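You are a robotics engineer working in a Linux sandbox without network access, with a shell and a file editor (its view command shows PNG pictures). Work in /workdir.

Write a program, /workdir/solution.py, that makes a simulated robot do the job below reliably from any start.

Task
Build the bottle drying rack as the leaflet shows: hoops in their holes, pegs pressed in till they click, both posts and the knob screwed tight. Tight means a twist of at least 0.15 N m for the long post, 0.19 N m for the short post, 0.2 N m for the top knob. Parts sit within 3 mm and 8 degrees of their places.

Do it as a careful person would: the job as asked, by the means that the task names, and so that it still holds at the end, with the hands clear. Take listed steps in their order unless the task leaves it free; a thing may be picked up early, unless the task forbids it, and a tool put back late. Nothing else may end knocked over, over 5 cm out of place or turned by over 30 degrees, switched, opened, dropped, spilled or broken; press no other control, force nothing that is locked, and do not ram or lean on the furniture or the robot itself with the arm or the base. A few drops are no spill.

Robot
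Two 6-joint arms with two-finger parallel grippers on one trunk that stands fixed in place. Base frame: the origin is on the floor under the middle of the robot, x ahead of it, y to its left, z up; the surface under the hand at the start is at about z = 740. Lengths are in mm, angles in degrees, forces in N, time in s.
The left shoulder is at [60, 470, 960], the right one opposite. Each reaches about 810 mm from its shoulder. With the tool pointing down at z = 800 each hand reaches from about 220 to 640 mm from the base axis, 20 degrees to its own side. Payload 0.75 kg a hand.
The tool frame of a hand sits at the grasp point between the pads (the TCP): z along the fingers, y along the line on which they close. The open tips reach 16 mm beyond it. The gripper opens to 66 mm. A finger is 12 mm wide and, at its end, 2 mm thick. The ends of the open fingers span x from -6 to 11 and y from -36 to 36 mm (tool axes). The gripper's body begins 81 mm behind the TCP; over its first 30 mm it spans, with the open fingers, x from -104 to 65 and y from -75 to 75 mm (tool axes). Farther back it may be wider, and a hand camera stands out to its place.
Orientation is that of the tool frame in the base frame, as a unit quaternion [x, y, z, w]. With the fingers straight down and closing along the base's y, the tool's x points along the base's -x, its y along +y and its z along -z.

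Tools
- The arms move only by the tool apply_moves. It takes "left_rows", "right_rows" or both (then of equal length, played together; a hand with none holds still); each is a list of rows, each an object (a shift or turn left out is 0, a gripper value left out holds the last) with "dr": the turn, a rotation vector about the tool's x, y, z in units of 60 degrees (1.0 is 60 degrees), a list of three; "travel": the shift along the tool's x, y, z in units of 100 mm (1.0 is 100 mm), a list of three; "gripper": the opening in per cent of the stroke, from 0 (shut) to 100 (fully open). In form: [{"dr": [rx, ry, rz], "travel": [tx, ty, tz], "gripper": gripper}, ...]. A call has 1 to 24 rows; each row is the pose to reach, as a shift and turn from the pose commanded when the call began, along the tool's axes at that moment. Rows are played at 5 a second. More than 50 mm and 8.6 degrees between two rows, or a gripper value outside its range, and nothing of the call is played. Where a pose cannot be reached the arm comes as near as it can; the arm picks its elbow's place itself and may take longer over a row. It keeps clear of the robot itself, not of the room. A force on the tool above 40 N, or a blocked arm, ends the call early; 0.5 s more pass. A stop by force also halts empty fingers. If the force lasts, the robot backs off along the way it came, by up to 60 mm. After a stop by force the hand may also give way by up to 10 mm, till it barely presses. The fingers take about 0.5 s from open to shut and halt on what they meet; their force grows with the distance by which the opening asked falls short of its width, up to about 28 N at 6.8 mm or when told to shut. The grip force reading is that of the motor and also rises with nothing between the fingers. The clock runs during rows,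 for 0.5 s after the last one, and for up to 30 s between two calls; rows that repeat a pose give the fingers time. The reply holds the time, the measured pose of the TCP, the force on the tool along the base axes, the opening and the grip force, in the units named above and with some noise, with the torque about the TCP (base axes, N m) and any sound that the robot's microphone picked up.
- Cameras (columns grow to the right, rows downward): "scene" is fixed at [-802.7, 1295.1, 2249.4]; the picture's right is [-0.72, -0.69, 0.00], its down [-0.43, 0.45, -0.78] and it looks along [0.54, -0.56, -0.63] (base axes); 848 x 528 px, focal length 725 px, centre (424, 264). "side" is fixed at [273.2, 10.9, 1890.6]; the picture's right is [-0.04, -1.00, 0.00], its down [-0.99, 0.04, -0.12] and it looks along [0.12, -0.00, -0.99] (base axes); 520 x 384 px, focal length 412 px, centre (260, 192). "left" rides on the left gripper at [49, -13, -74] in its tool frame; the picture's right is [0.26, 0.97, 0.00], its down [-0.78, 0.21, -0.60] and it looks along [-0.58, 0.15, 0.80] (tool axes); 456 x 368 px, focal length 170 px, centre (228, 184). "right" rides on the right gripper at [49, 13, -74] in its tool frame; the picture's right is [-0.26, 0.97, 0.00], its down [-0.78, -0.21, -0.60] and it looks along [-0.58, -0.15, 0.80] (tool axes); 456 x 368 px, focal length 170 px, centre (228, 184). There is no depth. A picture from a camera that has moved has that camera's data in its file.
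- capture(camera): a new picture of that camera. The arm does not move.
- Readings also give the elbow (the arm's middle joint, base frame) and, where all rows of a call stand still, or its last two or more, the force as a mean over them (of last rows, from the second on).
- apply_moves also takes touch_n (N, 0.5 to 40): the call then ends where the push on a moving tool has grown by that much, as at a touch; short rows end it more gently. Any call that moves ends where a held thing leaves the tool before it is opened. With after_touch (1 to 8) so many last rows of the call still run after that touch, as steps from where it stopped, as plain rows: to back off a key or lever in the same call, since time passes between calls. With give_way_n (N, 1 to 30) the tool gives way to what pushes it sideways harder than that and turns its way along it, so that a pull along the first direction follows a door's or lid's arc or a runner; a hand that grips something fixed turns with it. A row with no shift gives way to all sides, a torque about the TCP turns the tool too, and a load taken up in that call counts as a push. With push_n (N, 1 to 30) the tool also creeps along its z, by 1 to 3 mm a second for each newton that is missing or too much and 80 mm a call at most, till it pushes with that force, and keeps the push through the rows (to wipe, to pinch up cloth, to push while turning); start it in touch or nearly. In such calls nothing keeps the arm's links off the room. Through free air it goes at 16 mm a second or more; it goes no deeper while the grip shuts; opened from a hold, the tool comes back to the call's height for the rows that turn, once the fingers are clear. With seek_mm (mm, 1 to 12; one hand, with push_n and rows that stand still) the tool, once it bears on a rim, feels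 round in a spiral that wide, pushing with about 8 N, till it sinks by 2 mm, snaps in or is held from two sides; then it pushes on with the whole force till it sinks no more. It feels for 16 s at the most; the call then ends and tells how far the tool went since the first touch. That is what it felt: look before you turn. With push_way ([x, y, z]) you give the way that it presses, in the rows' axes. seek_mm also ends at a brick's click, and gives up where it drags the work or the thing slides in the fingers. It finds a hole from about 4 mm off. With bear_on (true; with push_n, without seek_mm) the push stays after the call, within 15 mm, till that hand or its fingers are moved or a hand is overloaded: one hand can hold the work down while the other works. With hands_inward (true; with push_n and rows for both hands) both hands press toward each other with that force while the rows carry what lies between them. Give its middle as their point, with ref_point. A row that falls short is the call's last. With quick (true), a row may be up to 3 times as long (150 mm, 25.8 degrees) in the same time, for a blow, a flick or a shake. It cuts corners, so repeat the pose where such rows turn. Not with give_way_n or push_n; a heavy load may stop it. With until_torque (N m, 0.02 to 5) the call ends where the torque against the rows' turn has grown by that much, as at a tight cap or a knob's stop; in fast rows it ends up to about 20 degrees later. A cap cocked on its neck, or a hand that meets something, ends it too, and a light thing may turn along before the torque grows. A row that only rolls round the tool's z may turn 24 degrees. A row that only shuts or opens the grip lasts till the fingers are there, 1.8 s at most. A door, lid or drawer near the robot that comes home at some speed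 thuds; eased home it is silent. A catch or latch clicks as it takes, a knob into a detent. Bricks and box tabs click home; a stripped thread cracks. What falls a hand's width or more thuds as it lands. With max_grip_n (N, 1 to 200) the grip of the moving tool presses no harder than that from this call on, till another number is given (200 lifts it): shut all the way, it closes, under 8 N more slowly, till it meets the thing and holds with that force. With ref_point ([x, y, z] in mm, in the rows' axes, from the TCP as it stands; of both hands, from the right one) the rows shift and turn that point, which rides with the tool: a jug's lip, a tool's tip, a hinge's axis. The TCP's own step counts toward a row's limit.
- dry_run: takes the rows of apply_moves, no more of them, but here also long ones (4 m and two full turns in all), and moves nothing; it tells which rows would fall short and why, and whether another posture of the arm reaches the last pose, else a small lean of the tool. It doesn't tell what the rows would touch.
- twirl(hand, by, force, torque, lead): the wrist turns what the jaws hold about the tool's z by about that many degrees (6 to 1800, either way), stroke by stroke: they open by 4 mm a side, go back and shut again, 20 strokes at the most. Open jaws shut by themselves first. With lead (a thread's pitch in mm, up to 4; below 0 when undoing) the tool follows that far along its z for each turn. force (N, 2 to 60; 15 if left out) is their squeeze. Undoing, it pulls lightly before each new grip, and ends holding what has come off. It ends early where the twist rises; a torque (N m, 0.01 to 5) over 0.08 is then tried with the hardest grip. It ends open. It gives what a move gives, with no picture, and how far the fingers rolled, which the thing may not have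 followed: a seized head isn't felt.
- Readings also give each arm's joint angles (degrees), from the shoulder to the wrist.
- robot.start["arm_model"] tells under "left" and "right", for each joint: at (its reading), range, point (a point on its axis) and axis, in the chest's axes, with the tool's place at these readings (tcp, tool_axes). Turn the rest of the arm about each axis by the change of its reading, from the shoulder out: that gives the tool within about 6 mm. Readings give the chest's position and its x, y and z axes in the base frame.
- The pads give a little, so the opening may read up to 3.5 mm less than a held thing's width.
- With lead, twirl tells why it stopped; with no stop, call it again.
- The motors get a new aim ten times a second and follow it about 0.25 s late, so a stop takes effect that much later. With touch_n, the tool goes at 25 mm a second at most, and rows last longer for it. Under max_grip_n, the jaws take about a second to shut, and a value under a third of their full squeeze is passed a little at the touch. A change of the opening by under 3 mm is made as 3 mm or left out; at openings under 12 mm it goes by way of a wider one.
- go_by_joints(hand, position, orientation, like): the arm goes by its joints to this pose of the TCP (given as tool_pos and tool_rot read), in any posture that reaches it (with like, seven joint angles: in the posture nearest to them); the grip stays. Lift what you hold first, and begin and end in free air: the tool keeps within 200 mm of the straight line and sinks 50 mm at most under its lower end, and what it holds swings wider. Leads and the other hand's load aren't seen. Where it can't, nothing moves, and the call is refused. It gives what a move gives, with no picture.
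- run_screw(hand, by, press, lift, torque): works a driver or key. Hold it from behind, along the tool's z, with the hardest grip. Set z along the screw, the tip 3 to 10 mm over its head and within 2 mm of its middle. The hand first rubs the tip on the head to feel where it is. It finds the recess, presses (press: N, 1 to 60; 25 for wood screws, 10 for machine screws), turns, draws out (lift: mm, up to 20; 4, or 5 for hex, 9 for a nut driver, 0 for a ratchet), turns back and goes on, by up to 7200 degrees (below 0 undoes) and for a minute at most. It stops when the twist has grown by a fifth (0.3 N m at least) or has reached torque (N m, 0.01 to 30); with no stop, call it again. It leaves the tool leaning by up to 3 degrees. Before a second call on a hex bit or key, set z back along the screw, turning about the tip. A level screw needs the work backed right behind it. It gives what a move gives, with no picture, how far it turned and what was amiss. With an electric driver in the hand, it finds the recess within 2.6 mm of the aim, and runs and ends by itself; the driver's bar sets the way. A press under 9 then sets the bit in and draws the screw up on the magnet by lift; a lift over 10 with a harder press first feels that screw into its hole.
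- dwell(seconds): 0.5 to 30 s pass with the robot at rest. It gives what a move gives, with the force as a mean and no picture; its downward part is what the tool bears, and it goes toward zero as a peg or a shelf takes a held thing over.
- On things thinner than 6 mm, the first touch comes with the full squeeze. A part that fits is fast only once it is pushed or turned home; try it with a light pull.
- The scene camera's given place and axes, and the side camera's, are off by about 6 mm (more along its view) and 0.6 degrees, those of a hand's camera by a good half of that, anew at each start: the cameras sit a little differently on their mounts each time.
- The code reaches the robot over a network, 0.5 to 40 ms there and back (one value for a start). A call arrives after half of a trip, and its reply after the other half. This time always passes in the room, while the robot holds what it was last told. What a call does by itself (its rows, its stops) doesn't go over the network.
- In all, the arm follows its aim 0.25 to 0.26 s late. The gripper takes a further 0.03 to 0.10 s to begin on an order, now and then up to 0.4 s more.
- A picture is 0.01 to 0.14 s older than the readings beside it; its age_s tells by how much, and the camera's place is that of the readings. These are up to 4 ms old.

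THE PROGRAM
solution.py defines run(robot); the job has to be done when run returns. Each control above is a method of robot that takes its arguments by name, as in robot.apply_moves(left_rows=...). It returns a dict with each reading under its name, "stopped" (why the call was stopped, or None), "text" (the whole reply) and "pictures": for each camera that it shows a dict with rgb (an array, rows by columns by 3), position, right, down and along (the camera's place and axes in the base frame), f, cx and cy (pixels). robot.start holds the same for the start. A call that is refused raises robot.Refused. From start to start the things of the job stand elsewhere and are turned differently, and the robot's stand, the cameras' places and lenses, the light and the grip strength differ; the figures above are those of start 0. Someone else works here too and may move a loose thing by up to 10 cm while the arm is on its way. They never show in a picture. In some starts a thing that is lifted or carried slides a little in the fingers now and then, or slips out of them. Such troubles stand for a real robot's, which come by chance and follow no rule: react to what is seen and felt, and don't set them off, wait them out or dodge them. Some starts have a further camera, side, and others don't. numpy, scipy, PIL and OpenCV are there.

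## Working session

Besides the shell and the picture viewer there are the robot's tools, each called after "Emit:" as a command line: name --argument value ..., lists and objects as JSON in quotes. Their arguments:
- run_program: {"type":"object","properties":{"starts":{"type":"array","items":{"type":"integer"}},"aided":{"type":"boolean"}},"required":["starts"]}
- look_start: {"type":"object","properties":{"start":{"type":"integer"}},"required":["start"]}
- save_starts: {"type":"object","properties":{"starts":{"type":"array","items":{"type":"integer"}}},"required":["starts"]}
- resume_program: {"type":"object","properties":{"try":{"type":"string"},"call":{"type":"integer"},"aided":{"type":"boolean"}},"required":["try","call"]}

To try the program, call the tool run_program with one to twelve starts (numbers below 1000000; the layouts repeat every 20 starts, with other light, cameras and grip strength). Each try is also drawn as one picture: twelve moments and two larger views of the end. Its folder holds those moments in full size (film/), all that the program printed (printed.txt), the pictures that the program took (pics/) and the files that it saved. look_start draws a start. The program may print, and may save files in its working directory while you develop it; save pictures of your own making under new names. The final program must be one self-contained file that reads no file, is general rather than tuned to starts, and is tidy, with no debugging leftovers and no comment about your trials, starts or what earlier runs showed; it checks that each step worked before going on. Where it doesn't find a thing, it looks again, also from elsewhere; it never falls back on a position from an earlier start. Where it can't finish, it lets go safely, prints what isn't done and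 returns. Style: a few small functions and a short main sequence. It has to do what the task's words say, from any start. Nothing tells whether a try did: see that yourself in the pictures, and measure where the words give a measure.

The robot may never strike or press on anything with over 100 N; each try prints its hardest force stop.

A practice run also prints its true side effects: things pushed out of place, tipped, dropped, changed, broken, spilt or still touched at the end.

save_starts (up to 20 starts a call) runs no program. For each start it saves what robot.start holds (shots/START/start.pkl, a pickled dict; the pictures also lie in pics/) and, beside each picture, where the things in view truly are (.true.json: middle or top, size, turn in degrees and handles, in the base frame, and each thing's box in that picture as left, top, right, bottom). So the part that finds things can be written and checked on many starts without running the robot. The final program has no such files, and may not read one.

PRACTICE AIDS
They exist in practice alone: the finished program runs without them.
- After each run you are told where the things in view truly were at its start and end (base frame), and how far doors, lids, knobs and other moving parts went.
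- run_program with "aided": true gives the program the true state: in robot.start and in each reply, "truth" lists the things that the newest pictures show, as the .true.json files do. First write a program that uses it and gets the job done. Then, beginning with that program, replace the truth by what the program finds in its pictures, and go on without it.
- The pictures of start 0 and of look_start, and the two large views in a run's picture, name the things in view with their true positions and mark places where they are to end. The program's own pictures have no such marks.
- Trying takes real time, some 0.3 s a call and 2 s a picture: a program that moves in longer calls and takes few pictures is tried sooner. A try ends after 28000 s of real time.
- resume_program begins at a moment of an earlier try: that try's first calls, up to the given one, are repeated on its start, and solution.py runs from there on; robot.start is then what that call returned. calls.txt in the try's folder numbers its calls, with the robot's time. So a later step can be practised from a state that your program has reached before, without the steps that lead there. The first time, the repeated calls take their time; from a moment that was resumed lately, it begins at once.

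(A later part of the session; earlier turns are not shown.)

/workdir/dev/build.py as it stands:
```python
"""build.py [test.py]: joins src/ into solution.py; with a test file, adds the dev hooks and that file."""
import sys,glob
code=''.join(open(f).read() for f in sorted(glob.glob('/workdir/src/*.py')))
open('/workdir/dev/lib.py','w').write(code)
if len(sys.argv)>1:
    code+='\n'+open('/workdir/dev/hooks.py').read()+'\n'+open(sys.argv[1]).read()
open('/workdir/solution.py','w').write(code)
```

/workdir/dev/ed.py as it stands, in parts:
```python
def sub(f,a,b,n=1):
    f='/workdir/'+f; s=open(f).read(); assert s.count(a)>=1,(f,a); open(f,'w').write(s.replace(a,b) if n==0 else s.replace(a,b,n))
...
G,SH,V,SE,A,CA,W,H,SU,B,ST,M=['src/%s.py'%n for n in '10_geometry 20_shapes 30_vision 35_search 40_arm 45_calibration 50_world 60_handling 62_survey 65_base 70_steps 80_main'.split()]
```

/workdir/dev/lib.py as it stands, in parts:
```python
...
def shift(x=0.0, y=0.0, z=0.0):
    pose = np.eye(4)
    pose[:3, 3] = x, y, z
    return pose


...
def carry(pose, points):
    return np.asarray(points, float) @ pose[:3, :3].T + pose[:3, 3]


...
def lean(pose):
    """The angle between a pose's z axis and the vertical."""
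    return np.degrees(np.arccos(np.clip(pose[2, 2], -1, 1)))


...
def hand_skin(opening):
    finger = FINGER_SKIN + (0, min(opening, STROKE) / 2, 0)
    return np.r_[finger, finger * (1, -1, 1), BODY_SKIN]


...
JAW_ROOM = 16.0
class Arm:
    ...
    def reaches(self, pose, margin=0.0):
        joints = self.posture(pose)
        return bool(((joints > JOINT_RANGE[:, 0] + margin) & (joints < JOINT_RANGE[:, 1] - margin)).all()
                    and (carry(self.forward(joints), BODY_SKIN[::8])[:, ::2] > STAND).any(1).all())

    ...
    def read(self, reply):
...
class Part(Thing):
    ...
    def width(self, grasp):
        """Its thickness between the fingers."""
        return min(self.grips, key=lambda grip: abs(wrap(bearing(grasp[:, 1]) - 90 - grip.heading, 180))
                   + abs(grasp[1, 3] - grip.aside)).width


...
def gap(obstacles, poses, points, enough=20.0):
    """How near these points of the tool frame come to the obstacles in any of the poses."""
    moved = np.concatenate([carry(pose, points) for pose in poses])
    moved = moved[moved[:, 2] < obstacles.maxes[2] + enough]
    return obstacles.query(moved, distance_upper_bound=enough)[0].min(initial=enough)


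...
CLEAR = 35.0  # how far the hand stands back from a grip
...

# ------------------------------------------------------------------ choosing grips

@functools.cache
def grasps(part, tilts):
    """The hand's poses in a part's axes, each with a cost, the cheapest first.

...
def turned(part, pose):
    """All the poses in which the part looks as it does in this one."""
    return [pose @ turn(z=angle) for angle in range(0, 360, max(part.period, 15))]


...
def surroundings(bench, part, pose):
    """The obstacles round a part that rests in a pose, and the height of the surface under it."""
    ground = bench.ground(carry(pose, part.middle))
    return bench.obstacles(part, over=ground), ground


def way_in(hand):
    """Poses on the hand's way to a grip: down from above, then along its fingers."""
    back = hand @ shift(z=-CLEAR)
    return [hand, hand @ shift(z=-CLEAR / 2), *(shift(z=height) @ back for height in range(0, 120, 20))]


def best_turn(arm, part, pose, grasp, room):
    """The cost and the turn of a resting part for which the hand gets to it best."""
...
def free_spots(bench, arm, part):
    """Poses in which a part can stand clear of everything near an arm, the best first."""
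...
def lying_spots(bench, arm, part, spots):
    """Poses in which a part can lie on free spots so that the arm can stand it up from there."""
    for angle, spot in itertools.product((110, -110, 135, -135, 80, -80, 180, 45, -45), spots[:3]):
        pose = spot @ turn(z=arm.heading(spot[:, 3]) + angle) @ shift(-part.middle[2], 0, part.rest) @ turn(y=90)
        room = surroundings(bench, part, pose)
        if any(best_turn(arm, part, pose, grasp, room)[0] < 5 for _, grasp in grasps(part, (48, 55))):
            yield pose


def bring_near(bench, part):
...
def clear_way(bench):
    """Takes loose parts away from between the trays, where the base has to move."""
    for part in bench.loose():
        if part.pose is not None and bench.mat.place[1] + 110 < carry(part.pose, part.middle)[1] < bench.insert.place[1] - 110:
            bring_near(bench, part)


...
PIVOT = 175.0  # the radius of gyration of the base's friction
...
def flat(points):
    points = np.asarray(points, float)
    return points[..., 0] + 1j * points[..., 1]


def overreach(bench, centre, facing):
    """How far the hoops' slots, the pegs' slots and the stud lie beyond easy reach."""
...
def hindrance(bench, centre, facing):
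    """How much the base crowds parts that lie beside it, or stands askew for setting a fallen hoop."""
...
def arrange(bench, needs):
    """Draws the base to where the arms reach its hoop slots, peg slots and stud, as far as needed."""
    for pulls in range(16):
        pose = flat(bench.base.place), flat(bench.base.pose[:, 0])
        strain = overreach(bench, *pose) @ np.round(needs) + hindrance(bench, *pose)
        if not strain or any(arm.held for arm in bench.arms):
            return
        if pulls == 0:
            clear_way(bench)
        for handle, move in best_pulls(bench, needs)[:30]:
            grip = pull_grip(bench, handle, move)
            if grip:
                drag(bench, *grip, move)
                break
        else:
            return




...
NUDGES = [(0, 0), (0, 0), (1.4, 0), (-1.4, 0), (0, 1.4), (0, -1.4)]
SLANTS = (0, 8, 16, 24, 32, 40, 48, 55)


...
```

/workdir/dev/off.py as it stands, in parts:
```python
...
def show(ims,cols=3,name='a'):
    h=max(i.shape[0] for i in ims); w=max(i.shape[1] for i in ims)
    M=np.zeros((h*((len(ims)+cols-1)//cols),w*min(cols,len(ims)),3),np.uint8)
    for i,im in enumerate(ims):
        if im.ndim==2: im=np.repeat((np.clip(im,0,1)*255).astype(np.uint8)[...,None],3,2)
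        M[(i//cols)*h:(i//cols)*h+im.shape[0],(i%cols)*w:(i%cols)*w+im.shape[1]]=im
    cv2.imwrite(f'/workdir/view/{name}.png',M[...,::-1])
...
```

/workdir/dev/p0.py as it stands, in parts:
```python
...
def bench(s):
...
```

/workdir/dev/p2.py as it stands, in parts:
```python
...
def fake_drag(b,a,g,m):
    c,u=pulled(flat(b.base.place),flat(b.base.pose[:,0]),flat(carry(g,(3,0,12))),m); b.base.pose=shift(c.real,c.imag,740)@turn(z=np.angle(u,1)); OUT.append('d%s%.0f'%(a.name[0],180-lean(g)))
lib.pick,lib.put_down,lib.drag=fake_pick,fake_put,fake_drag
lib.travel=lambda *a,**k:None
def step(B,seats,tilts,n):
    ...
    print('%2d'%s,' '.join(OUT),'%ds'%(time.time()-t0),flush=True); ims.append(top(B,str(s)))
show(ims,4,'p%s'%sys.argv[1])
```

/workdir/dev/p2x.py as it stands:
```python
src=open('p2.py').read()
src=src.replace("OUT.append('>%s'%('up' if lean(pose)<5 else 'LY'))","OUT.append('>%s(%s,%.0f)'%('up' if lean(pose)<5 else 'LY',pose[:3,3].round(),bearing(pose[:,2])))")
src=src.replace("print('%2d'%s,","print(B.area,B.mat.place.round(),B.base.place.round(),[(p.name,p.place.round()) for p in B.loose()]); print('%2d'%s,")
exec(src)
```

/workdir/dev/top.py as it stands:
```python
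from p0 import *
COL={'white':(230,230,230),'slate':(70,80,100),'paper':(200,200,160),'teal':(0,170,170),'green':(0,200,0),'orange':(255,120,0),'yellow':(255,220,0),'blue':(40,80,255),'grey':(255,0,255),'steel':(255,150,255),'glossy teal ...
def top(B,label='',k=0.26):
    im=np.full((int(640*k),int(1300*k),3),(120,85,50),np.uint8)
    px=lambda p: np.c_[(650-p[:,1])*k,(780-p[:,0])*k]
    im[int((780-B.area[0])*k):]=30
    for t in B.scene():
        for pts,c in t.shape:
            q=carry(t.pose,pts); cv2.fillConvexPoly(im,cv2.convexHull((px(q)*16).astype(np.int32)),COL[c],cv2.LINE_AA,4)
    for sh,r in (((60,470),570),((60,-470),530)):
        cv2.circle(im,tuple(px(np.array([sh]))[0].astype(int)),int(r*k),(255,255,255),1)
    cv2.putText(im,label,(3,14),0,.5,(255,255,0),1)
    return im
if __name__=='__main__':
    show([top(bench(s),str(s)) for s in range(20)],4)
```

```bash
cd /workdir/dev; cat > p2y.py <<'E'
exec(open('p2x.py').read())
part=B.posts[1]; arm=B.right
spots=free_spots(B,arm,part)
here=surroundings(B,part,part.pose)
for cost,g in grasps(part,range(0,75,8)):
    t=best_turn(arm,part,part.pose,g,here)[0]
    if t<np.inf and g[2,3]>40:
        print('tilt %.0f z%.0f'%(180-lean(g),g[2,3]),round(t,1),g[:3,:3].round(1).tolist())
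        for s in spots:
            obs,ground=surroundings(B,part,s); points=hand_skin(part.width(g)+JAW_ROOM); o=[]
            for v in turned(part,s):
                hand=v@g
                a=(arm.reaches(hand,4),(points@hand[2,:3]).min()+hand[2,3]>ground,arm.reaches(hand@shift(z=-CLEAR),1),arm.reaches(shift(z=CLEAR)@hand,1))
                if a[0]: o.append((np.int8(a).tolist(),round(gap(obs,way_in(hand),points,14))))
            print('   ',s[:3,3].round(),round((points@hand[2,:3]).min()+hand[2,3]-ground),o[:6])
        
E
timeout 500 python3 p2y.py 17 | cut -c1-200 | head -50
```

```text
(np.float64(188.0), np.float64(796.0), np.float64(-696.0), np.float64(508.0)) [ 383. -425.  741.] [337. -78. 740.] [('blue crown', array([ 343., -488.,  746.])), ('top knob', array([ 462., -504.,  746
17 dr0 dl0 dr0 [ 0 13  0] h16 h8 h8 dr0 dl0 [116   0   0] o8 o0 o0 g24/95 g8/95 g0/95 l0 y0 s90f/47 >LY([ 474. -389.  758.],125) s90/47 >LY([ 474. -389.  758.],125) s90/47 >LY([ 474. -389.  758.],125)
tilt 72 z49 1.7 [[0.3, 0.0, 1.0], [0.0, -1.0, 0.0], [1.0, 0.0, -0.3]]
    [ 458. -365.  745.] -25 [([1, 0, 1, 1], 1), ([1, 0, 1, 1], 0), ([1, 0, 1, 1], 0), ([1, 0, 1, 1], 1), ([1, 0, 1, 1], 1), ([1, 0, 1, 1], 1)]
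    [ 558. -405.  740.] -25 [([1, 0, 1, 1], 0), ([1, 0, 1, 1], 0), ([1, 0, 1, 1], 0), ([1, 0, 1, 1], 0), ([1, 0, 1, 1], 2), ([1, 0, 1, 1], 2)]
    [ 558. -585.  740.] -25 [([1, 0, 1, 1], 1), ([1, 0, 1, 1], 14), ([1, 0, 1, 1], 14), ([1, 0, 1, 1], 14), ([1, 0, 1, 1], 1), ([1, 0, 1, 1], 0)]
    [ 578. -465.  740.] -25 [([1, 0, 1, 1], 1), ([1, 0, 1, 1], 0), ([1, 0, 1, 1], 1), ([1, 0, 1, 1], 7), ([1, 0, 1, 1], 1), ([1, 0, 1, 1], 1)]
    [ 598. -525.  740.] -25 [([1, 0, 1, 1], 0), ([1, 0, 1, 1], 1), ([1, 0, 1, 1], 6), ([1, 0, 1, 1], 14), ([1, 0, 1, 1], 1), ([1, 0, 1, 1], 0)]
tilt 64 z51 6.0 [[0.4, 0.0, 0.9], [0.0, -1.0, 0.0], [0.9, 0.0, -0.4]]
    [ 458. -365.  745.] -7 [([1, 0, 1, 1], 1), ([1, 0, 1, 1], 1), ([1, 0, 1, 1], 1), ([1, 0, 1, 1], 1), ([1, 0, 1, 1], 1), ([1, 0, 1, 1], 2)]
    [ 558. -405.  740.] -7 [([1, 0, 1, 1], 1), ([1, 0, 1, 1], 0), ([1, 0, 1, 1], 1), ([1, 0, 1, 1], 1), ([1, 0, 1, 1], 3), ([1, 0, 1, 1], 1)]
    [ 558. -585.  740.] -7 [([1, 0, 1, 1], 1), ([1, 0, 1, 1], 14), ([1, 0, 1, 1], 14), ([1, 0, 1, 1], 14), ([1, 0, 1, 1], 14), ([1, 0, 1, 1], 9)]
    [ 578. -465.  740.] -7 [([1, 0, 1, 1], 1), ([1, 0, 1, 1], 1), ([1, 0, 1, 1], 2), ([1, 0, 1, 1], 12), ([1, 0, 1, 1], 14), ([1, 0, 1, 1], 2)]
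    [ 598. -525.  740.] -7 [([1, 0, 1, 1], 1), ([1, 0, 1, 1], 1), ([1, 0, 1, 1], 9), ([1, 0, 1, 1], 14), ([1, 0, 1, 1], 14), ([1, 0, 1, 1], 11)]
tilt 72 z50 1.7 [[0.3, 0.0, 1.0], [0.0, -1.0, 0.0], [1.0, 0.0, -0.3]]
    [ 458. -365.  745.] -24 [([1, 0, 1, 1], 1), ([1, 0, 1, 1], 0), ([1, 0, 1, 1], 0), ([1, 0, 1, 1], 1), ([1, 0, 1, 1], 1), ([1, 0, 1, 1], 1)]
    [ 558. -405.  740.] -24 [([1, 0, 1, 1], 1), ([1, 0, 1, 1], 0), ([1, 0, 1, 1], 1), ([1, 0, 1, 1], 0), ([1, 0, 1, 1], 2), ([1, 0, 1, 1], 2)]
    [ 558. -585.  740.] -24 [([1, 0, 1, 1], 0), ([1, 0, 1, 1], 14), ([1, 0, 1, 1], 14), ([1, 0, 1, 1], 14), ([1, 0, 1, 1], 1), ([1, 0, 1, 1], 1)]
    [ 578. -465.  740.] -24 [([1, 0, 1, 1], 0), ([1, 0, 1, 1], 1), ([1, 0, 1, 1], 1), ([1, 0, 1, 1], 7), ([1, 0, 1, 1], 1), ([1, 0, 1, 1], 1)]
    [ 598. -525.  740.] -24 [([1, 0, 1, 1], 1), ([1, 0, 1, 1], 1), ([1, 0, 1, 1], 6), ([1, 0, 1, 1], 14), ([1, 0, 1, 1], 1), ([1, 0, 1, 1], 1)]
tilt 64 z52 6.2 [[0.4, 0.0, 0.9], [0.0, -1.0, 0.0], [0.9, 0.0, -0.4]]
    [ 458. -365.  745.] -6 [([1, 0, 1, 1], 0), ([1, 0, 1, 1], 1), ([1, 0, 1, 1], 1), ([1, 0, 1, 1], 1), ([1, 0, 1, 1], 0), ([1, 0, 1, 1], 1)]
    [ 558. -405.  740.] -6 [([1, 0, 1, 1], 1), ([1, 0, 1, 1], 0), ([1, 0, 1, 1], 0), ([1, 0, 1, 1], 1), ([1, 0, 1, 1], 2), ([1, 0, 1, 1], 1)]
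    [ 558. -585.  740.] -6 [([1, 0, 1, 1], 2), ([1, 0, 1, 1], 14), ([1, 0, 1, 1], 14), ([1, 0, 1, 1], 14), ([1, 0, 1, 1], 14), ([1, 0, 1, 1], 10)]
    [ 578. -465.  740.] -6 [([1, 0, 1, 1], 1), ([1, 0, 1, 1], 1), ([1, 0, 1, 1], 2), ([1, 0, 1, 1], 14), ([1, 0, 1, 1], 14), ([1, 0, 1, 1], 2)]
    [ 598. -525.  740.] -6 [([1, 0, 1, 1], 0), ([1, 0, 1, 1], 1), ([1, 0, 1, 1], 11), ([1, 0, 1, 1], 14), ([1, 0, 1, 1], 14), ([1, 0, 1, 1], 11)]
tilt 72 z51 1.7 [[0.3, 0.0, 1.0], [0.0, -1.0, 0.0], [1.0, 0.0, -0.3]]
    [ 458. -365.  745.] -23 [([1, 0, 1, 1], 0), ([1, 0, 1, 1], 0), ([1, 0, 1, 1], 0), ([1, 0, 1, 1], 0), ([1, 0, 1, 1], 1), ([1, 0, 1, 1], 1)]
    [ 558. -405.  740.] -23 [([1, 0, 1, 1], 1), ([1, 0, 1, 1], 1), ([1, 0, 1, 1], 1), ([1, 0, 1, 1], 1), ([1, 0, 1, 1], 1), ([1, 0, 1, 1], 3)]
    [ 558. -585.  740.] -23 [([1, 0, 1, 1], 1), ([1, 0, 1, 1], 14), ([1, 0, 1, 1], 14), ([1, 0, 1, 1], 14), ([1, 0, 1, 1], 1), ([1, 0, 1, 1], 1)]
    [ 578. -465.  740.] -23 [([1, 0, 1, 1], 1), ([1, 0, 1, 1], 1), ([1, 0, 1, 1], 1), ([1, 0, 1, 1], 8), ([1, 0, 1, 1], 1), ([1, 0, 1, 1], 1)]
    [ 598. -525.  740.] -23 [([1, 0, 1, 1], 0), ([1, 0, 1, 1], 1), ([1, 0, 1, 1], 6), ([1, 0, 1, 1], 14), ([1, 0, 1, 1], 2), ([1, 0, 1, 1], 1)]
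tilt 64 z54 6.7 [[0.4, 0.0, 0.9], [0.0, -1.0, 0.0], [0.9, 0.0, -0.4]]
    [ 458. -365.  745.] -4 [([1, 0, 1, 1], 1), ([1, 0, 1, 1], 1), ([1, 0, 1, 1], 0), ([1, 0, 1, 1], 0), ([1, 0, 1, 1], 1), ([1, 0, 1, 1], 1)]
    [ 558. -405.  740.] -4 [([1, 0, 1, 1], 1), ([1, 0, 1, 1], 1), ([1, 0, 1, 1], 1), ([1, 0, 1, 1], 0), ([1, 0, 1, 1], 2), ([1, 0, 1, 1], 3)]
    [ 558. -585.  740.] -4 [([1, 0, 1, 1], 1), ([1, 0, 1, 1], 14), ([1, 0, 1, 1], 14), ([1, 0, 1, 1], 14), ([1, 0, 1, 1], 14), ([1, 0, 1, 1], 11)]
    [ 578. -465.  740.] -4 [([1, 0, 1, 1], 1), ([1, 0, 1, 1], 0), ([1, 0, 1, 1], 1), ([1, 0, 1, 1], 14), ([1, 0, 1, 1], 14), ([1, 0, 1, 1], 1)]
    [ 598. -525.  740.] -4 [([1, 0, 1, 1], 0), ([1, 0, 1, 1], 1), ([1, 0, 1, 1], 13), ([1, 0, 1, 1], 14), ([1, 0, 1, 1], 14), ([1, 0, 1, 1], 11)]
tilt 72 z52 1.7 [[0.3, 0.0, 1.0], [0.0, -1.0, 0.0], [1.0, 0.0, -0.3]]
    [ 458. -365.  745.] -22 [([1, 0, 1, 1], 0), ([1, 0, 1, 1], 0), ([1, 0, 1, 1], 0), ([1, 0, 1, 1], 0), ([1, 0, 1, 1], 1), ([1, 0, 1, 1], 1)]
    [ 558. -405.  740.] -22 [([1, 0, 1, 1], 1), ([1, 0, 1, 1], 0), ([1, 0, 1, 1], 0), ([1, 0, 1, 1], 0), ([1, 0, 1, 1], 2), ([1, 0, 1, 1], 2)]
    [ 558. -585.  740.] -22 [([1, 0, 1, 1], 2), ([1, 0, 1, 1], 14), ([1, 0, 1, 1], 14), ([1, 0, 1, 1], 14), ([1, 0, 1, 1], 1), ([1, 0, 1, 1], 0)]
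    [ 578. -465.  740.] -22 [([1, 0, 1, 1], 1), ([1, 0, 1, 1], 1), ([1, 0, 1, 1], 1), ([1, 0, 1, 1], 10), ([1, 0, 1, 1], 1), ([1, 0, 1, 1], 1)]
    [ 598. -525.  740.] -22 [([1, 0, 1, 1], 1), ([1, 0, 1, 1], 1), ([1, 0, 1, 1], 8), ([1, 0, 1, 1], 14), ([1, 0, 1, 1], 2), ([1, 0, 1, 1], 2)]
```

View /workdir/view/a.png

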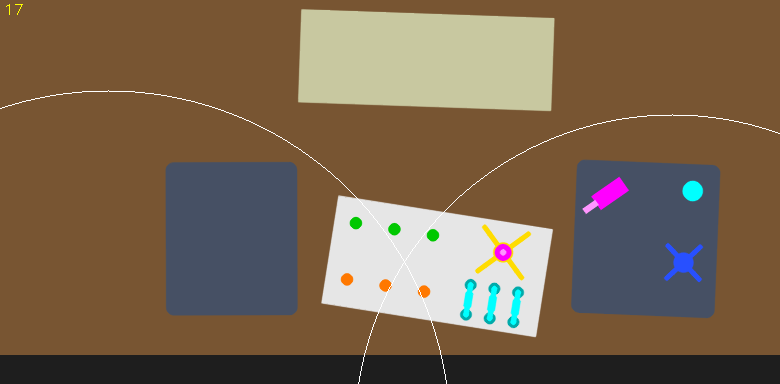

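```bash
cd /workdir; cat dev/ed.py; cat > dev/e.py <<'E'
from ed import *
sub(H,'''        room = surroundings(bench, part, pose)
        if any(best_turn(arm, part, pose, grasp, room)[0] < 5 for _, grasp in grasps(part, (48, 55))):
            yield pose
''','''        room = surroundings(bench, part, pose)
        easy = (grasp for _, grasp in grasps(part, SLANTS[-2:]) if best_turn(arm, part, pose, grasp, room)[0] < 5)
        if any(best_turn(arm, part, goal, grasp, there)[0] < 10 for grasp in easy for goal, there in goals):
            yield pose
''')
sub(H,'''so that the arm can stand it up from there."""
''','''so that the arm can stand it up from there."""
    goals = [(spot, surroundings(bench, part, spot)) for spot in spots]
''')
sub(ST,'''SLANTS = (0, 8, 16, 24, 32, 40, 48, 55)
''','')
sub(H,'''# ------------------------------------------------------------------ choosing grips
''','''# ------------------------------------------------------------------ choosing grips

SLANTS = (0, 8, 16, 24, 32, 40, 48, 55)  # how far the hand may lean from a part's axis while it sets it

''')
sub(B,'''    for pulls in range(16):
        pose = flat(bench.base.place), flat(bench.base.pose[:, 0])
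        strain = overreach(bench, *pose) @ np.round(needs) + hindrance(bench, *pose)
        if not strain or any(arm.held for arm in bench.arms):
            return
        if pulls == 0:
            clear_way(bench)
''','''    visited = []
    while len(visited) < 16 and not any(arm.held for arm in bench.arms):
        pose = centre, facing = flat(bench.base.place), flat(bench.base.pose[:, 0])
        strain = overreach(bench, *pose) @ np.round(needs) + hindrance(bench, *pose)
        if not strain or any(abs(centre - c) + PIVOT * abs(facing - f) < 10 for c, f in visited[:-1]):
            return
        if not visited:
            clear_way(bench)
        visited.append(pose)
''')
E
(cd dev; python3 e.py); python3 dev/build.py dev/t0.py; cd dev; (timeout 570 python3 p2.py 0 1 2 3 4 5 6 7 8 9 > p2a.txt &  timeout 570 python3 p2.py 10 11 12 13 14 15 16 17 18 19 > p2b.txt; wait); cat p2a.txt p2b.txt
```

```text
def sub(f,a,b,n=1):
    f='/workdir/'+f; s=open(f).read(); assert s.count(a)>=1,(f,a); open(f,'w').write(s.replace(a,b) if n==0 else s.replace(a,b,n))
def cut(f,a,b,new):
    f='/workdir/'+f; s=open(f).read(); i=s.index(a); j=s.index(b,i+1) if b else len(s); open(f,'w').write(s[:i]+new+s[j:])
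G,SH,V,SE,A,CA,W,H,SU,B,ST,M=['src/%s.py'%n for n in '10_geometry 20_shapes 30_vision 35_search 40_arm 45_calibration 50_world 60_handling 62_survey 65_base 70_steps 80_main'.split()]
 0 dl0 dr12 [0 0 0] h24f h8 h0 o0 o0 o0 g16/95 g16/95 g8/95 l0 y0 s64/49 >up s0/47 b0 t0 3s
 1 dl12 dr24 [ 0  0 54] h8 h8 h0 dl0 dl0 [47  0 17] o0 o0 o0 g8/95 g0/95 g0/95 l0 y0 s64/52 >up s0/47 b0 t0 12s
 2 s56f/55 >up dr0 dr24 dr0 [0 1 0] h16 h8 h8 o0 o0 o0 g24/95 g16/95 g16/95 l0 y0 s0/47 b0 t0 8s
 3 t0 >up dl12 dr0 [  0 145   9] h16 h0 h0 dr0 dr0 dr12 dr0 dr12 dr0 dr12 dr0 dl24 dr0 dl0 [107   0   0] o8 o0 o0 g24/95 g8/95 g0/95 l0 y0 s48/47 >up s0/47 b0 t0 13s
 4 dr0 [0 0 0] h16 h0 h0 o0 o0 o0 g0/95 g0/95 g0/95 l0 y0 s100/46 >LY s64/49 >up s0/47 b0 t0 3s
 5 [  0 128   0] h0 h0 h0 t8 >up dr0 dr24 dr0 dl24 dl12 [73  0  0] o8 o0 o0 g24/95 g16/95 g8/95 l0 y0 s56f/49 >up s0/47 b0 t0 6s
 6 dr0 dl0 dr0 [0 0 0] h16 h8 h8 o0 o0 o0 g24/95 g16/95 g16/95 l0 y0 s0/47 b0 t0 3s
 7 s90/47 >LY dl24 dr12 [ 0 35  0] h16 h8 h8 dr0 dl12 [84  0  0] o8 o0 o0 g24/95 g8/95 g0/95 l0 y0 s64/49 >up s0/47 b0 t0 7s
 8 t0 >up dr24 dr0 dr24 dr0 [  0 152   0] h16 h16 h8 dr0 dr24 dr0 dr12 dr24 [159  32   0] o16 o0 o0 g32/95 g16/95 g8/95 l0 y0 s120/42 >LY s56/32 >up s0/47 b0 t0 15s
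 9 dr0 dl12 dr0 [ 0 40  0] h16 h16 h8 dr0 dl12 [94  0  0] o8 o0 o0 g24/95 g8/95 g0/95 l0 y0 s48/47 >up s0/47 b0 t0 6s
10 s64/49 >up dr0 [0 0 0] h16 h8 h0 o0 o0 o0 g8/95 g8/95 g0/95 l0 y0 s0/47 b0 t0 3s
11 s56f/52 >up dr0 [0 0 0] h8 h0 h0 o0 o0 o0 g0/95 g0/95 g0/95 l0 y0 s0/47 b0 t0 3s
12 s90f/47 >LY dr0 [1 0 0] h16 h0 h0 o0 o0 o0 g0/95 g0/95 g0/95 l0 y0 s64/50 >up s0/47 b0 t0 6s
13 dr0 dl0 dr0 [0 0 0] h16 h8 h0 o0 o0 o0 g24/95 g16/95 g16/95 l0 y0 s48/47 >up s0/47 b0 t0 4s
14 dl0 dr24 [ 1  5 26] h24 h8 h8 dr12 dl0 [76  0  0] o0 o0 o0 g16/95 g0/95 g0/95 l0 y0 s120/7 >LY s56/52 >up s0/47 b0 t0 51s
15 dl0 dr12 [1 0 0] h16 h8 h0 o0 o0 o0 g8/95 g0/95 g0/95 l0 y0 s48f/30 >up s0/47 b0 t0 6s
16 t32 >up dr0 dl12 dr0 [ 2 58  0] h16 h16f h8 dr0 dl12 [51  0  1] o0 o0 o0 g24/95 g16/95 g8/95 l0 y0 s0/47 b0 t0 12s
17 dr0 dl0 dr0 [ 0 13  0] h16 h8 h8 dr0 dl0 [116   0   0] o8 o0 o0 g24/95 g8/95 g0/95 l0 y0 s100/46 >LY s64/50 >up s0/47 b0 t0 11s
18 dr12 [0 0 0] h16 h0 h0 o0 o0 o0 g0/95 g0/95 g0/95 l0 y0 s48/47 >up s0/47 b0 t0 2s
19 dr0 dl0 dr0 [0 2 0] h16 h8 h8 o0 o0 o0 g24/95 g16/95 g16/95 l0 y0 s0/47 b0 t0 6s
```

```bash
cd /workdir/dev; cat > p2z.py <<'E'
src=open('p2.py').read()
src=src.replace("OUT.append('d%s%.0f'%(a.name[0],180-lean(g)))","OUT.append('\\nd%s%.0f h%s m%s -> %s %.0f o%s h%.0f'%(a.name[0],180-lean(g),carry(g,(3,0,12))[:2].round(),np.round(m),np.round(c),np.angle(u,1),overreach(b,c,u).round(),hindrance(b,c,u))); IM.append(top(b,'',.3))")
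src=src.replace("lib.travel=","IM=[]\npg=lib.pull_grip\ndef pg2(b,h,m):\n    r=pg(b,h,m); r or OUT.append('x%s'%np.round(h)); return r\nlib.pull_grip=pg2\nlib.travel=")
src=src.replace("show(ims,4,'p%s'%sys.argv[1])","show(IM,4,'a')")
exec(src)
E
timeout 500 python3 p2z.py 3 | cut -c1-250
```

```text
 3 t0 >up 
dl12 h[140. -22.] m(-95-25j) -> (437-79j) 108 o[ 35. 183.  87.] h0 
dr0 h[-80. -45.] m(-122-33j) -> (334-96j) 92 o[  0. 145.   9.] h0 [  0 145   9] h16 h0 h0 
dr0 h[-145.   50.] m(140+0j) -> (415-91j) 115 o[ 32. 179.  18.] h0 
dr0 h[-145.   50.] m(121+70j) -> (480-37j) 137 o[ 24. 174.  93.] h0 
dr12 h[105.  40.] m(-33-122j) -> (456-123j) 155 o[ 39. 229.   0.] h0 
dr0 h[105.  40.] m(-0-42j) -> (456-153j) 161 o[ 56. 249.   0.] h0 
dr12 h[-80.  50.] m168j -> (437-6j) 178 o[  0. 108.   0.] h0 
dr0 h[105.  40.] m(43-162j) -> (457-128j) -158 o[ 32. 172.   0.] h0 
dr12 h[-15.  50.] m140j -> (451+6j) -149 o[ 0. 58.  0.] h0 
dr0 h[105.  40.] m(56-97j) -> (483-76j) -135 o[ 52. 104.   0.] h0 
dl24 h[-145.  -45.] m(-135+36j) -> (405-56j) -112 o[75. 28.  0.] h0 
dr0 h[105.  40.] m(42+0j) -> (434-57j) -106 o[104.  42.   0.] h0 
dl0 h[-80. -45.] m(-70+0j) -> (378-52j) -97 o[107.   0.   0.] h0 [107   0   0] o8 o0 o0 g24/95 g8/95 g0/95 l0 y0 s48/47 >up s0/47 b0 t0 12s
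```

View /workdir/view/a.png

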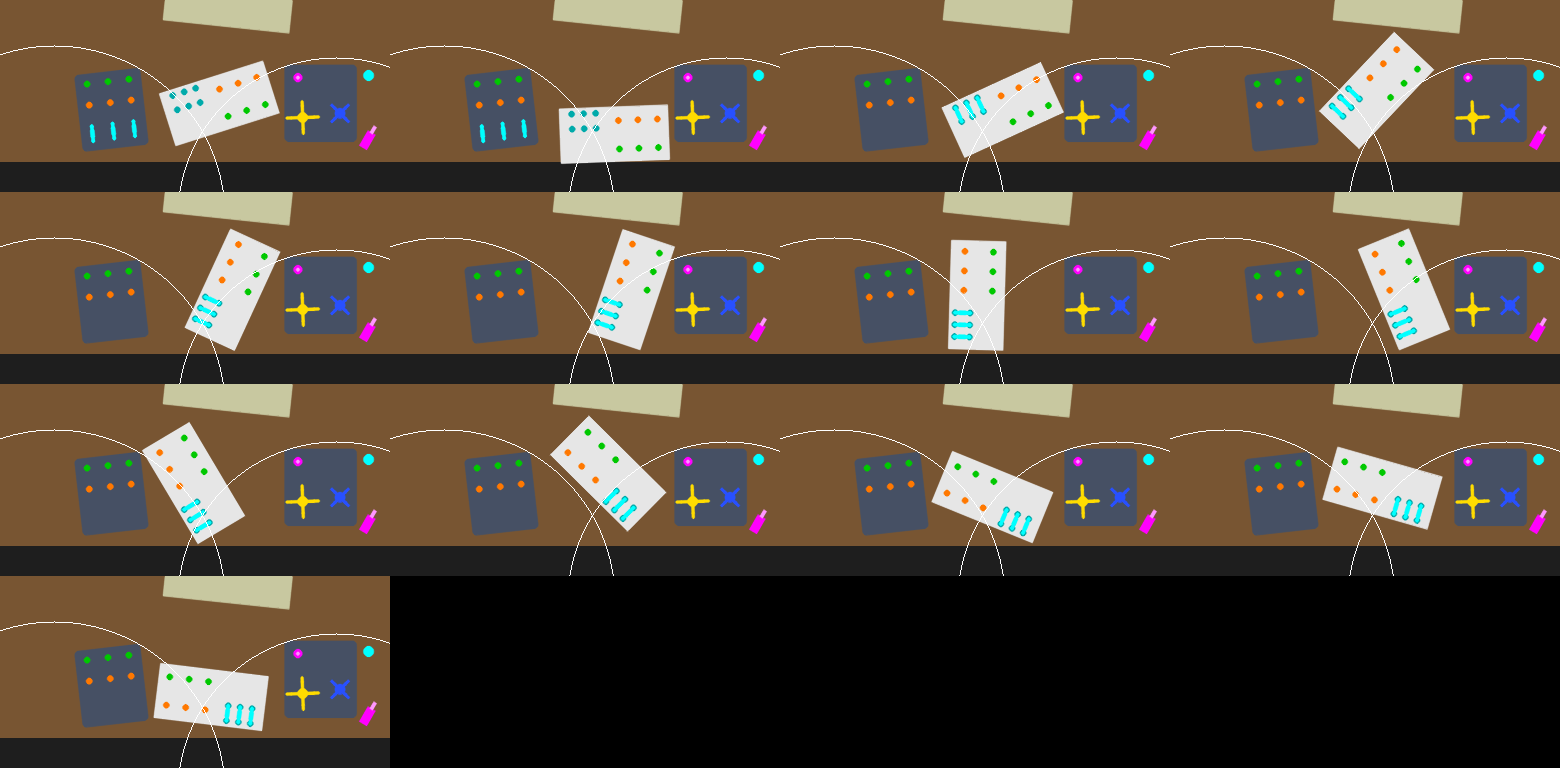

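```bash
cd /workdir; cat src/10_geometry.py src/20_shapes.py src/30_vision.py
```

```text
"""Builds the bottle drying rack: hoops, pegs, then the tower of posts, crowns and knob.

Each arm first calibrates itself on the rack base. Things are found by their colours and
measured by fitting the outlines of simple models to the hand cameras' pictures.
Lengths are in mm, angles in degrees, poses are 4 x 4 matrices.
"""
import collections
import copy
import functools
import itertools

import cv2
import numpy as np
from numpy.linalg import inv, norm
from scipy.optimize import least_squares
from scipy.spatial import ConvexHull, cKDTree
from scipy.spatial.transform import Rotation

TABLE = 740.0
UP = np.array([0.0, 0.0, 1.0])


class Trouble(Exception):
    """A step did not work out."""


class Moved(Trouble):
    """A thing is not where it was last seen."""

    def __init__(self, thing):
        super().__init__(f"the {thing} is not where it was seen")
        self.thing = thing


# ------------------------------------------------------------------ geometry

def shift(x=0.0, y=0.0, z=0.0):
    pose = np.eye(4)
    pose[:3, 3] = x, y, z
    return pose


def turn(x=0.0, y=0.0, z=0.0):
    pose = np.eye(4)
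    pose[:3, :3] = cv2.Rodrigues(np.radians([x, y, z]))[0]
    return pose


def to_pose(six):
    return shift(*six[:3]) @ turn(*six[3:])


def to_six(pose):
    return np.r_[pose[:3, 3], Rotation.from_matrix(pose[:3, :3]).as_rotvec(degrees=True)]


def carry(pose, points):
    return np.asarray(points, float) @ pose[:3, :3].T + pose[:3, 3]


def bearing(vector):
    return np.degrees(np.arctan2(vector[1], vector[0]))


def lean(pose):
    """The angle between a pose's z axis and the vertical."""
    return np.degrees(np.arccos(np.clip(pose[2, 2], -1, 1)))


def wrap(angle, period=360):
    return (angle + period / 2) % period - period / 2


def between(start, goal, share):
    """The pose a share of the way along the straight line from start to goal."""
    return start @ to_pose(share * to_six(inv(start) @ goal))


def line(start, goal, pace, angle=6.5):
    """Poses along the straight line to the goal, at most that many mm and degrees apart."""
    change = to_six(inv(start) @ goal)
    count = int(max(norm(change[:3]) / pace, norm(change[3:]) / angle)) + 1
    return [between(start, goal, (i + 1) / count) for i in range(count)]


def downward(heading, tilt=0.0, roll=0.0):
    """Fingers down, tipped by tilt toward the heading, then rolled about themselves."""
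    return turn(z=heading) @ turn(y=180 - tilt) @ turn(z=roll)


def ramp(value, zero, one):
    return np.clip((value - zero) / (one - zero), 0, 1)


# ------------------------------------------------------------------ shapes
# A shape is a list of convex pieces, each (corner points, colour).

FLAT = ("white", "slate", "paper")
PLAIN = ("grey", "steel")
FLOOR, RIM, SOCKET_TOP = 18.0, 22.4, 30.0
BASE_HALF = (180.0, 90.0)
HOOP_SLOTS = [(x, -47.0) for x in (60.0, 100.0, 140.0)]
PEG_SLOTS = {colour: [(x, y) for x in (-15.0, -80.0, -145.0)]
             for colour, y in (("orange", -45.0), ("green", 50.0))}
STUD = (105.0, 40.0)
PIN = 12.0
PEG_LENGTH = {"orange": 87.0, "green": 142.0}
POST_BODY = {"long post": 95.0, "short post": 55.0}
STUD_LENGTH = 24.0
HUB = 14.0
CROWN_ARM = {"yellow": (38.4, 52.6), "blue": (25.1, 38.5)}
MAT_HALF, INSERT_HALF = (126.5, 118.5), (108.5, 126.5)
STROKE = 66.0


def rod(start, end, radius, end_radius=None, sides=24):
    start, end = np.array(start, float), np.array(end, float)
    axis = (end - start) / norm(end - start)
    first = np.cross(axis, [1, 0, 0] if abs(axis[0]) < 0.9 else [0, 1, 0])
    first /= norm(first)
    angles = np.linspace(0, 2 * np.pi, sides, endpoint=False)
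    ring = np.outer(np.cos(angles), first) + np.outer(np.sin(angles), np.cross(axis, first))
    return np.r_[start + radius * ring, end + (end_radius or radius) * ring]


def lathe(profile, at=(0.0, 0.0)):
    """The corner points of an upright round piece with these (height, radius) pairs."""
    return np.concatenate([rod((*at, z), (*at, z + 1), radius)[:24] for z, radius in profile])


def block(x, y, z):
    return np.array(list(itertools.product(x, y, z)), float)


def tube(points, radius, colour):
    return [(rod(a, b, radius, sides=12), colour) for a, b in zip(points, points[1:])]


def base_shape():
    tray = np.r_[block((-180, 180), (-90, 90), (6, FLOOR)), block((-179, 179), (-89, 89), [RIM])]
    sockets = [((x, y + side), "teal") for x, y in HOOP_SLOTS for side in (-25, 25)]
    sockets += [(at, colour) for colour, slots in PEG_SLOTS.items() for at in slots]
    return [(tray, "white")] + [(lathe([(FLOOR, 8.8), (SOCKET_TOP, 8.8)], at), colour)
                                for at, colour in sockets]


def tray_shape(half_x, half_y):
    corners = itertools.product((12 - half_x, half_x - 12), (12 - half_y, half_y - 12))
    return [(np.concatenate([lathe([(2, 12), (9, 12)], at) for at in corners]), "slate")]


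def insert_shape():
    sleeves = itertools.product((-70, 0, 70), (-95, -45, 25, 95))
    return tray_shape(*INSERT_HALF) + [(lathe([(6, 7), (18, 7)], at), "slate") for at in sleeves]


def hoop_shape():
    grip = np.r_[block((-5.5, 5.5), (-11, 11), (62, 73)), block((-4.5, 4.5), (-12, 12), (61, 74))]
    pieces = [(grip, "glossy teal")]
    for side in (-1, 1):
        bend = [(0, side * (13.5 + 11.5 * np.cos(a)), 57.5 + 11.5 * np.sin(a))
                for a in np.radians([0, 30, 60, 90])]
        leg = [(0, side * 25, 0), (0, side * 25, PIN + 1), *bend, (0, side * 10, 69)]
        pieces += tube(leg, 3.3, "glossy teal")
    return pieces


def peg_shape(colour):
    dome = [(PEG_LENGTH[colour] - 6 + 6 * np.sin(a), 5.9 * np.cos(a)) for a in (0, .5, 1, 1.4)]
    return [(lathe([(PIN + 3, 6.15)] + dome), colour), (lathe([(PIN, 8.95), (PIN + 3, 8.95)]), colour),
            (lathe([(0, 2.6), (1.5, 3.9), (PIN, 3.9)]), colour)]


def post_shape(name):
    top = POST_BODY[name]
    return [(lathe([(0, 13), (top, 13)]), "grey"),
            (lathe([(top, 4.2), (top + STUD_LENGTH, 4.2)]), "steel")]


def crown_shape(colour):
    knee, tip = CROWN_ARM[colour]
    pieces = [(lathe([(0, 15.8), (HUB, 15.8)]), colour)]
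    for angle in (45, 135, 225, 315):
        arm = carry(turn(z=angle), [(12, 0, 6), (knee, 0, 7), (tip, 0, 30)])
        pieces += tube(arm, 3.2, colour)
    return pieces


def knob_shape():
    return [(lathe([(0, 16), (26, 16), (32, 11)]), "glossy teal")]


def leaflet_shape():
    return [(np.r_[block((0, 3), (-210, 210), [3]), block((150, 153), (-210, 210), [310])], "paper")]


def skin(pieces, spacing):
    """Points all over the surfaces of convex pieces."""
    found = []
    for points in pieces:
        count = int(norm(np.ptp(points, axis=0)) / spacing) + 1
        first, second = np.triu_indices(count + 1)
        weights = np.c_[first, second - first, count - second] / count
        found.append((weights @ points[ConvexHull(points, qhull_options="QJ").simplices]).reshape(-1, 3))
    found = np.concatenate(found)
    return found[np.unique(np.round(found / spacing) @ (1e6, 1e3, 1), return_index=True)[1]]


def finger_pieces(opening):
    """The wedges of the two fingers, then their roots, in the tool frame."""
    wedge = np.r_[block((8.1, -1.8), (0.1, 1.9), [15.9]), block([18.6], (6.6, 24.5), [-36]),
                  block([-20.1], (5.1, 16), [-36])]
    knuckle = np.r_[wedge[4:], block((27, -29), (7, 30), (-44, -60))]
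    root = block((20, -29), (8, 30), (-58, -76))
    return [(piece + [0, opening / 2, 0]) * [1, side, 1]
            for piece in (wedge, knuckle, root) for side in (-1, 1)]


FINGER_SKIN = np.r_[skin(finger_pieces(0)[1:2], 3), skin(finger_pieces(0)[3::2], 8)]
BODY_SKIN = skin([block((-104, 65), (-75, 75), (-81, -111)), block((25, 78), (-38, 38), (-58, -81)),
                  block((-45, 45), (-45, 45), (-111, -240))], 10)


def hand_skin(opening):
    finger = FINGER_SKIN + (0, min(opening, STROKE) / 2, 0)
    return np.r_[finger, finger * (1, -1, 1), BODY_SKIN]


class Thing:
    """Something on the table. Its pose is None until it is found."""

    def __init__(self, name, shape, pose=None):
        self.name, self.shape, self.pose = name, shape, pose
        self.seat = None     # its pose on the base, once it is in place
        self.carrier = self  # the base, once it is fast on it

    def skin(self):
        return np.concatenate([skin([points], 6 if colour in FLAT else 3) for points, colour in self.shape])

    @property
    def place(self):
        return self.pose[:3, 3]

    def __repr__(self):
        return self.name


# ------------------------------------------------------------------ vision

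HUES = {"teal": (150, 198, .2, .45), "green": (70, 140, .2, .5), "orange": (8, 46, .3, .6),
        "yellow": (38, 62, .35, .65), "blue": (205, 240, .2, .35), "wood": (14, 52, .15, .3),
        "olive": (55, 160, .12, .25)}
CAMERA_PLAY = (.5, .5, .5, .15, .15, .15)
STEADY = (.2, .2, .2, .05, .05, .05)
ON_TABLE = (15, 15, .3, .1, .1, 8)
STANDING = (8, 8, 1.5, .3, .3, 8)
LYING = (8, 8, 4, 4, 4, 8)


class Picture:
    """A hand camera's picture, with the camera's pose and a mask of the hand's own fingers."""

    def __init__(self, data, arm):
        self.data, self.arm, self.joints, self.opening = data, arm, arm.joints, arm.opening
        self.rgb = np.asarray(data["rgb"], np.float32)
        self.hsv = cv2.cvtColor(self.rgb / 255, cv2.COLOR_RGB2HSV)
        self.f, self.centre = data["f"], np.array([data["cx"], data["cy"]]) - 0.5
        self.place()

    def place(self):
        """Takes the camera's pose and the fingers' mask from the arm's calibration."""
        self.pose, self.tints = self.arm.camera(self.joints), {}
        blind = np.zeros(self.rgb.shape[:2], np.uint8)
        for piece in finger_pieces(self.opening):
            seen = carry(inv(self.arm.mount), piece)
            cv2.fillConvexPoly(blind, cv2.convexHull(self.pixels(seen[seen[:, 2] > 5]).astype(np.int32)), 1)
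        blind[-40:] = 1
        self.blind = cv2.dilate(blind, np.ones((3, 3))) > 0
        self.room = np.zeros_like(self.blind)

    def mask_room(self, area):
        """Marks the pixels that look past the table top (x, x, y, y)."""
        rows, columns = np.indices(self.blind.shape)
        rays = np.dstack([columns - self.centre[0], rows - self.centre[1], np.full(rows.shape, self.f)])
        rays = rays @ self.pose[:3, :3].T
        spots = self.pose[:2, 3] + rays[..., :2] * (self.pose[2, 3] - TABLE) / np.maximum(-rays[..., 2:], 1)
        self.room = ((spots < np.add(area[::2], 6)) | (spots > np.add(area[1::2], (200, -6)))).any(2)

    def pixels(self, points):
        """The pixels of points given in the camera's axes."""
        return points[..., :2] / np.maximum(points[..., 2:], 1) * self.f + self.centre

    def project(self, points):
        return self.pixels(carry(inv(self.pose), points))

    def tint(self, colour):
        """How well each pixel goes with a colour, from 0 to about 1."""
        if colour not in self.tints:
            self.tints[colour] = self.match(colour).astype(np.float32)
        return self.tints[colour]

    def match(self, colour):
        hue, strength, light = np.moveaxis(self.hsv, 2, 0)
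        if colour in HUES:
            low, high, pale, rich = HUES[colour]
            tint = (ramp(hue, low - 6, low + 6) * ramp(hue, high + 6, high - 6)
                    * ramp(strength, pale, rich) * ramp(light, .06, .14))
            if colour == "orange":  # wood has the same hue, but is paler
                return tint * (1 + 0.7 * ramp(strength, .6, .8))
            return tint * (ramp(self.blueness() - self.arm.cast, .2, .5) if colour == "blue" else 1)
        if colour == "glossy teal":  # its wall mirrors the table
            return np.maximum(self.tint("teal"), self.tint("olive") * ramp(strength, .6, .45))
        if colour == "white":
            return ramp(strength, .4, .2) * ramp(light, .25, .4)
        if colour == "paper":
            return ramp(strength, .36, .22)
        if colour == "black":
            return ramp(light, .45, .2)
        if colour == "slate":
            return ramp(self.blueness(), -.25, -.1) * ramp(strength, .6, .4)
        blueness = self.blueness() - self.arm.cast
        return ramp(blueness, -.36, -.22) * ramp(blueness, -.02, -.07) * ramp(strength, .45, .3)

    def blueness(self):
        smooth = cv2.GaussianBlur(self.rgb, (0, 0), 0.7) + 2
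        return np.log(smooth[..., 2] / smooth[..., 0])


def sample(image, places):
    places = places.astype(np.float32)
    return cv2.remap(image, places[..., 0], places[..., 1], cv2.INTER_LINEAR,
                     borderMode=cv2.BORDER_REPLICATE)


def paint(picture, scene):
    """Draws the scene's pieces from far to near. Returns the drawing and the pieces' hulls."""
    view = inv(picture.pose)
    pieces = [(carry(view @ thing.pose, points), colour, thing)
              for thing in scene for points, colour in thing.shape]
    pieces.sort(key=lambda piece: (piece[1] not in FLAT, -norm(piece[0].mean(0))))
    drawing, hulls = np.full(picture.blind.shape, -1, np.int32), []
    for points, colour, thing in pieces:
        points = points[points[:, 2] > 8]
        if len(points) > 2:
            pixels = picture.pixels(points)
            order = cv2.convexHull(pixels.astype(np.float32), returnPoints=False)[:, 0]
            cv2.fillConvexPoly(drawing, np.round(pixels[order] * 16).astype(np.int32),
                               len(hulls), shift=4)
            hulls.append((points[order], pixels[order], colour, thing))
    drawing[picture.blind] = len(hulls)
    return drawing, hulls


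def trace(points, pixels, size):
    """Evenly spaced points on a hull's outline that lie in the picture, with their normals."""
    sides = np.roll(pixels, -1, 0) - pixels
    lengths = norm(sides, axis=1) + 1e-9
    ends = np.cumsum(lengths)
    along = np.arange(1, ends[-1], 2.5 if ends[-1] < 500 else 5)
    side = np.searchsorted(ends, along)
    share = (1 - (ends[side] - along) / lengths[side])[:, None]
    places = pixels[side] + share * sides[side]
    start, end = points[side], np.roll(points, -1, 0)[side]
    share = share * start[:, 2:] / (share * start[:, 2:] + (1 - share) * end[:, 2:])
    normals = sides[side, ::-1] * [1, -1] / lengths[side, None]
    inside = ((places > 4) & (places < np.array(size[::-1]) - 5)).all(1)
    return (start + share * (end - start))[inside], places[inside], normals[inside]


def outline(picture, scene, wanted):
    """Where the wanted things' edges should show: {(thing, colour): (points, pixels, normals)}."""
    drawing, hulls = paint(picture, scene)
    colours = np.array([hull[2] for hull in hulls] + ["hand", "room"])
    found = {}
    for index, (points, pixels, colour, thing) in enumerate(hulls):
        if thing.carrier in wanted:
            points, places, normals = trace(points, pixels, drawing.shape)
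            inner, outer, beyond = (drawing[tuple(np.round(places + d * normals).astype(int).T[::-1])]
                                    for d in (-1, 1.5, 3))
            shows = ((inner == index) & (outer < index) & (beyond < len(hulls))
                     & (colours[outer] != colour) & (colours[beyond] != colour))
            if shows.any():
                found.setdefault((thing.carrier, colour), []).append(
                    np.c_[carry(picture.pose, points), places, normals][shows])
    return {key: np.split(np.concatenate(rows), [3, 5], axis=1) for key, rows in found.items()}


def find_edges(picture, colour, places, normals, reach):
    """How far along each normal the colour ends, and whether it clearly does."""
    steps = np.arange(-reach - 2, reach + 2.1, 0.5)
    lines = places[:, None] + steps[None, :, None] * normals[:, None]
    profile = sample(picture.rgb, lines)
    contrast = norm(profile[:, 2:-6] - profile[:, 6:-2], axis=2)
    tint = sample(picture.tint(colour), lines)
    drop = tint[:, 1:-7] - tint[:, 7:-1]
    if colour in PLAIN:
        score = .4 * drop + .6 * ramp(contrast, 0, 35) + contrast / 600
    else:
        score = drop * (.5 + .5 * ramp(contrast, 0, 40)) + contrast / 1000
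    rows = np.arange(len(places))
    best = np.argmax(score * (1 - 0.3 * (steps[4:-4] / reach) ** 2), axis=1)
    near = profile[rows[:, None], best[:, None] + np.arange(9)]
    slopes = np.einsum("nkc,nc->nk", near[:, :-1] - near[:, 1:], near[:, 1] - near[:, 7])
    slopes = np.maximum(slopes, 0) ** 2
    fine = slopes @ (np.arange(8) / 2 - 1.75) / (slopes.sum(1) + 1e-9)
    return steps[4:-4][best] + fine, score[rows, best] > 0.3


def edge_slopes(picture, points, normals, frame):
    """How the points move along their normals, in pixels, per mm and degree of the frame."""
    seen = carry(inv(picture.pose), points)
    depth = seen[:, 2:]
    slope = np.c_[normals, -(normals * seen[:, :2]).sum(1, keepdims=True) / depth] * picture.f / depth
    slope = slope @ picture.pose[:3, :3].T @ frame[:3, :3]
    return np.c_[slope, np.radians(np.cross(carry(inv(frame), points), slope))]


def fit(pictures, scene, loose, fixed=(), reaches=(8, 5, 3, 2, 2), play=CAMERA_PLAY):
    """Moves the loose things and the cameras till the outlines lie on the pictures' edges.

    loose maps a thing to (frame, doubt): how far it may shift and turn in that frame.
    Returns for each loose or fixed thing the share of its outline that matches, and its length.
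    """
    movers = {**loose, **{picture: (picture.pose, play) for picture in pictures}}
    column = {mover: slice(6 * i, 6 * i + 6) for i, mover in enumerate(movers)}
    starts = {mover: inv(frame) @ mover.pose for mover, (frame, _) in movers.items()}
    prior = np.concatenate([doubt for _, doubt in movers.values()]) ** -2.0
    moves = np.zeros(len(prior))
    for reach in reaches:
        rows, misses, tally = [np.zeros((0, len(moves)))], [[]], {t: {} for t in (*loose, *fixed)}
        for picture in pictures:
            for (thing, colour), (points, places, normals) in outline(picture, scene, tally).items():
                miss, clear = find_edges(picture, colour, places, normals, reach)
                leeway = np.maximum(1, picture.f / norm(points - picture.pose[:3, 3], axis=1))
                tally[thing].setdefault(colour, []).extend(clear & (abs(miss) < leeway))
                slopes = np.zeros((len(miss), len(moves)))
                for mover, sign in ((picture, -1), (thing, 1)):
                    if mover in movers:
                        slopes[:, column[mover]] = sign * edge_slopes(picture, points, normals, movers[mover][0])
                rows.append(slopes[clear])
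                misses.append(miss[clear])
        moves += robust_step(np.concatenate(rows), np.concatenate(misses), prior, moves, reach)
        for mover, (frame, _) in movers.items():
            mover.pose = frame @ to_pose(moves[column[mover]]) @ starts[mover]
        for thing in scene:
            if thing.carrier is not thing:
                thing.pose = thing.carrier.pose @ thing.seat
    return {thing: match_share(list(hits.values())) for thing, hits in tally.items()}


def match_share(groups):
    """The share of an outline that matches, small parts of it counting for more, and its length."""
    lengths = np.array([len(group) for group in groups])
    shares = np.array([np.mean(group) for group in groups])
    return float(shares @ lengths ** 0.5 / max(sum(lengths ** 0.5), 1)), int(lengths.sum())


def robust_step(slopes, misses, prior, moves, reach):
    step = np.zeros(len(moves))
    for scale in np.array([.6, .4, .25, .2]) * reach:
        weights = 1 / (1 + ((misses - slopes @ step) / scale) ** 2) ** 2 / max(.7, reach / 4) ** 2
        step = np.linalg.solve(slopes.T @ (slopes * weights[:, None]) + np.diag(prior),
                               slopes.T @ (weights * misses) - prior * moves)
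    return step


def about(thing, doubt=None):
    """A thing's doubt, taken about its origin along the room's axes. A part's goes by its stance."""
    return {thing: (shift(*thing.place), doubt or (LYING if lean(thing.pose) > 45 else STANDING))}
```

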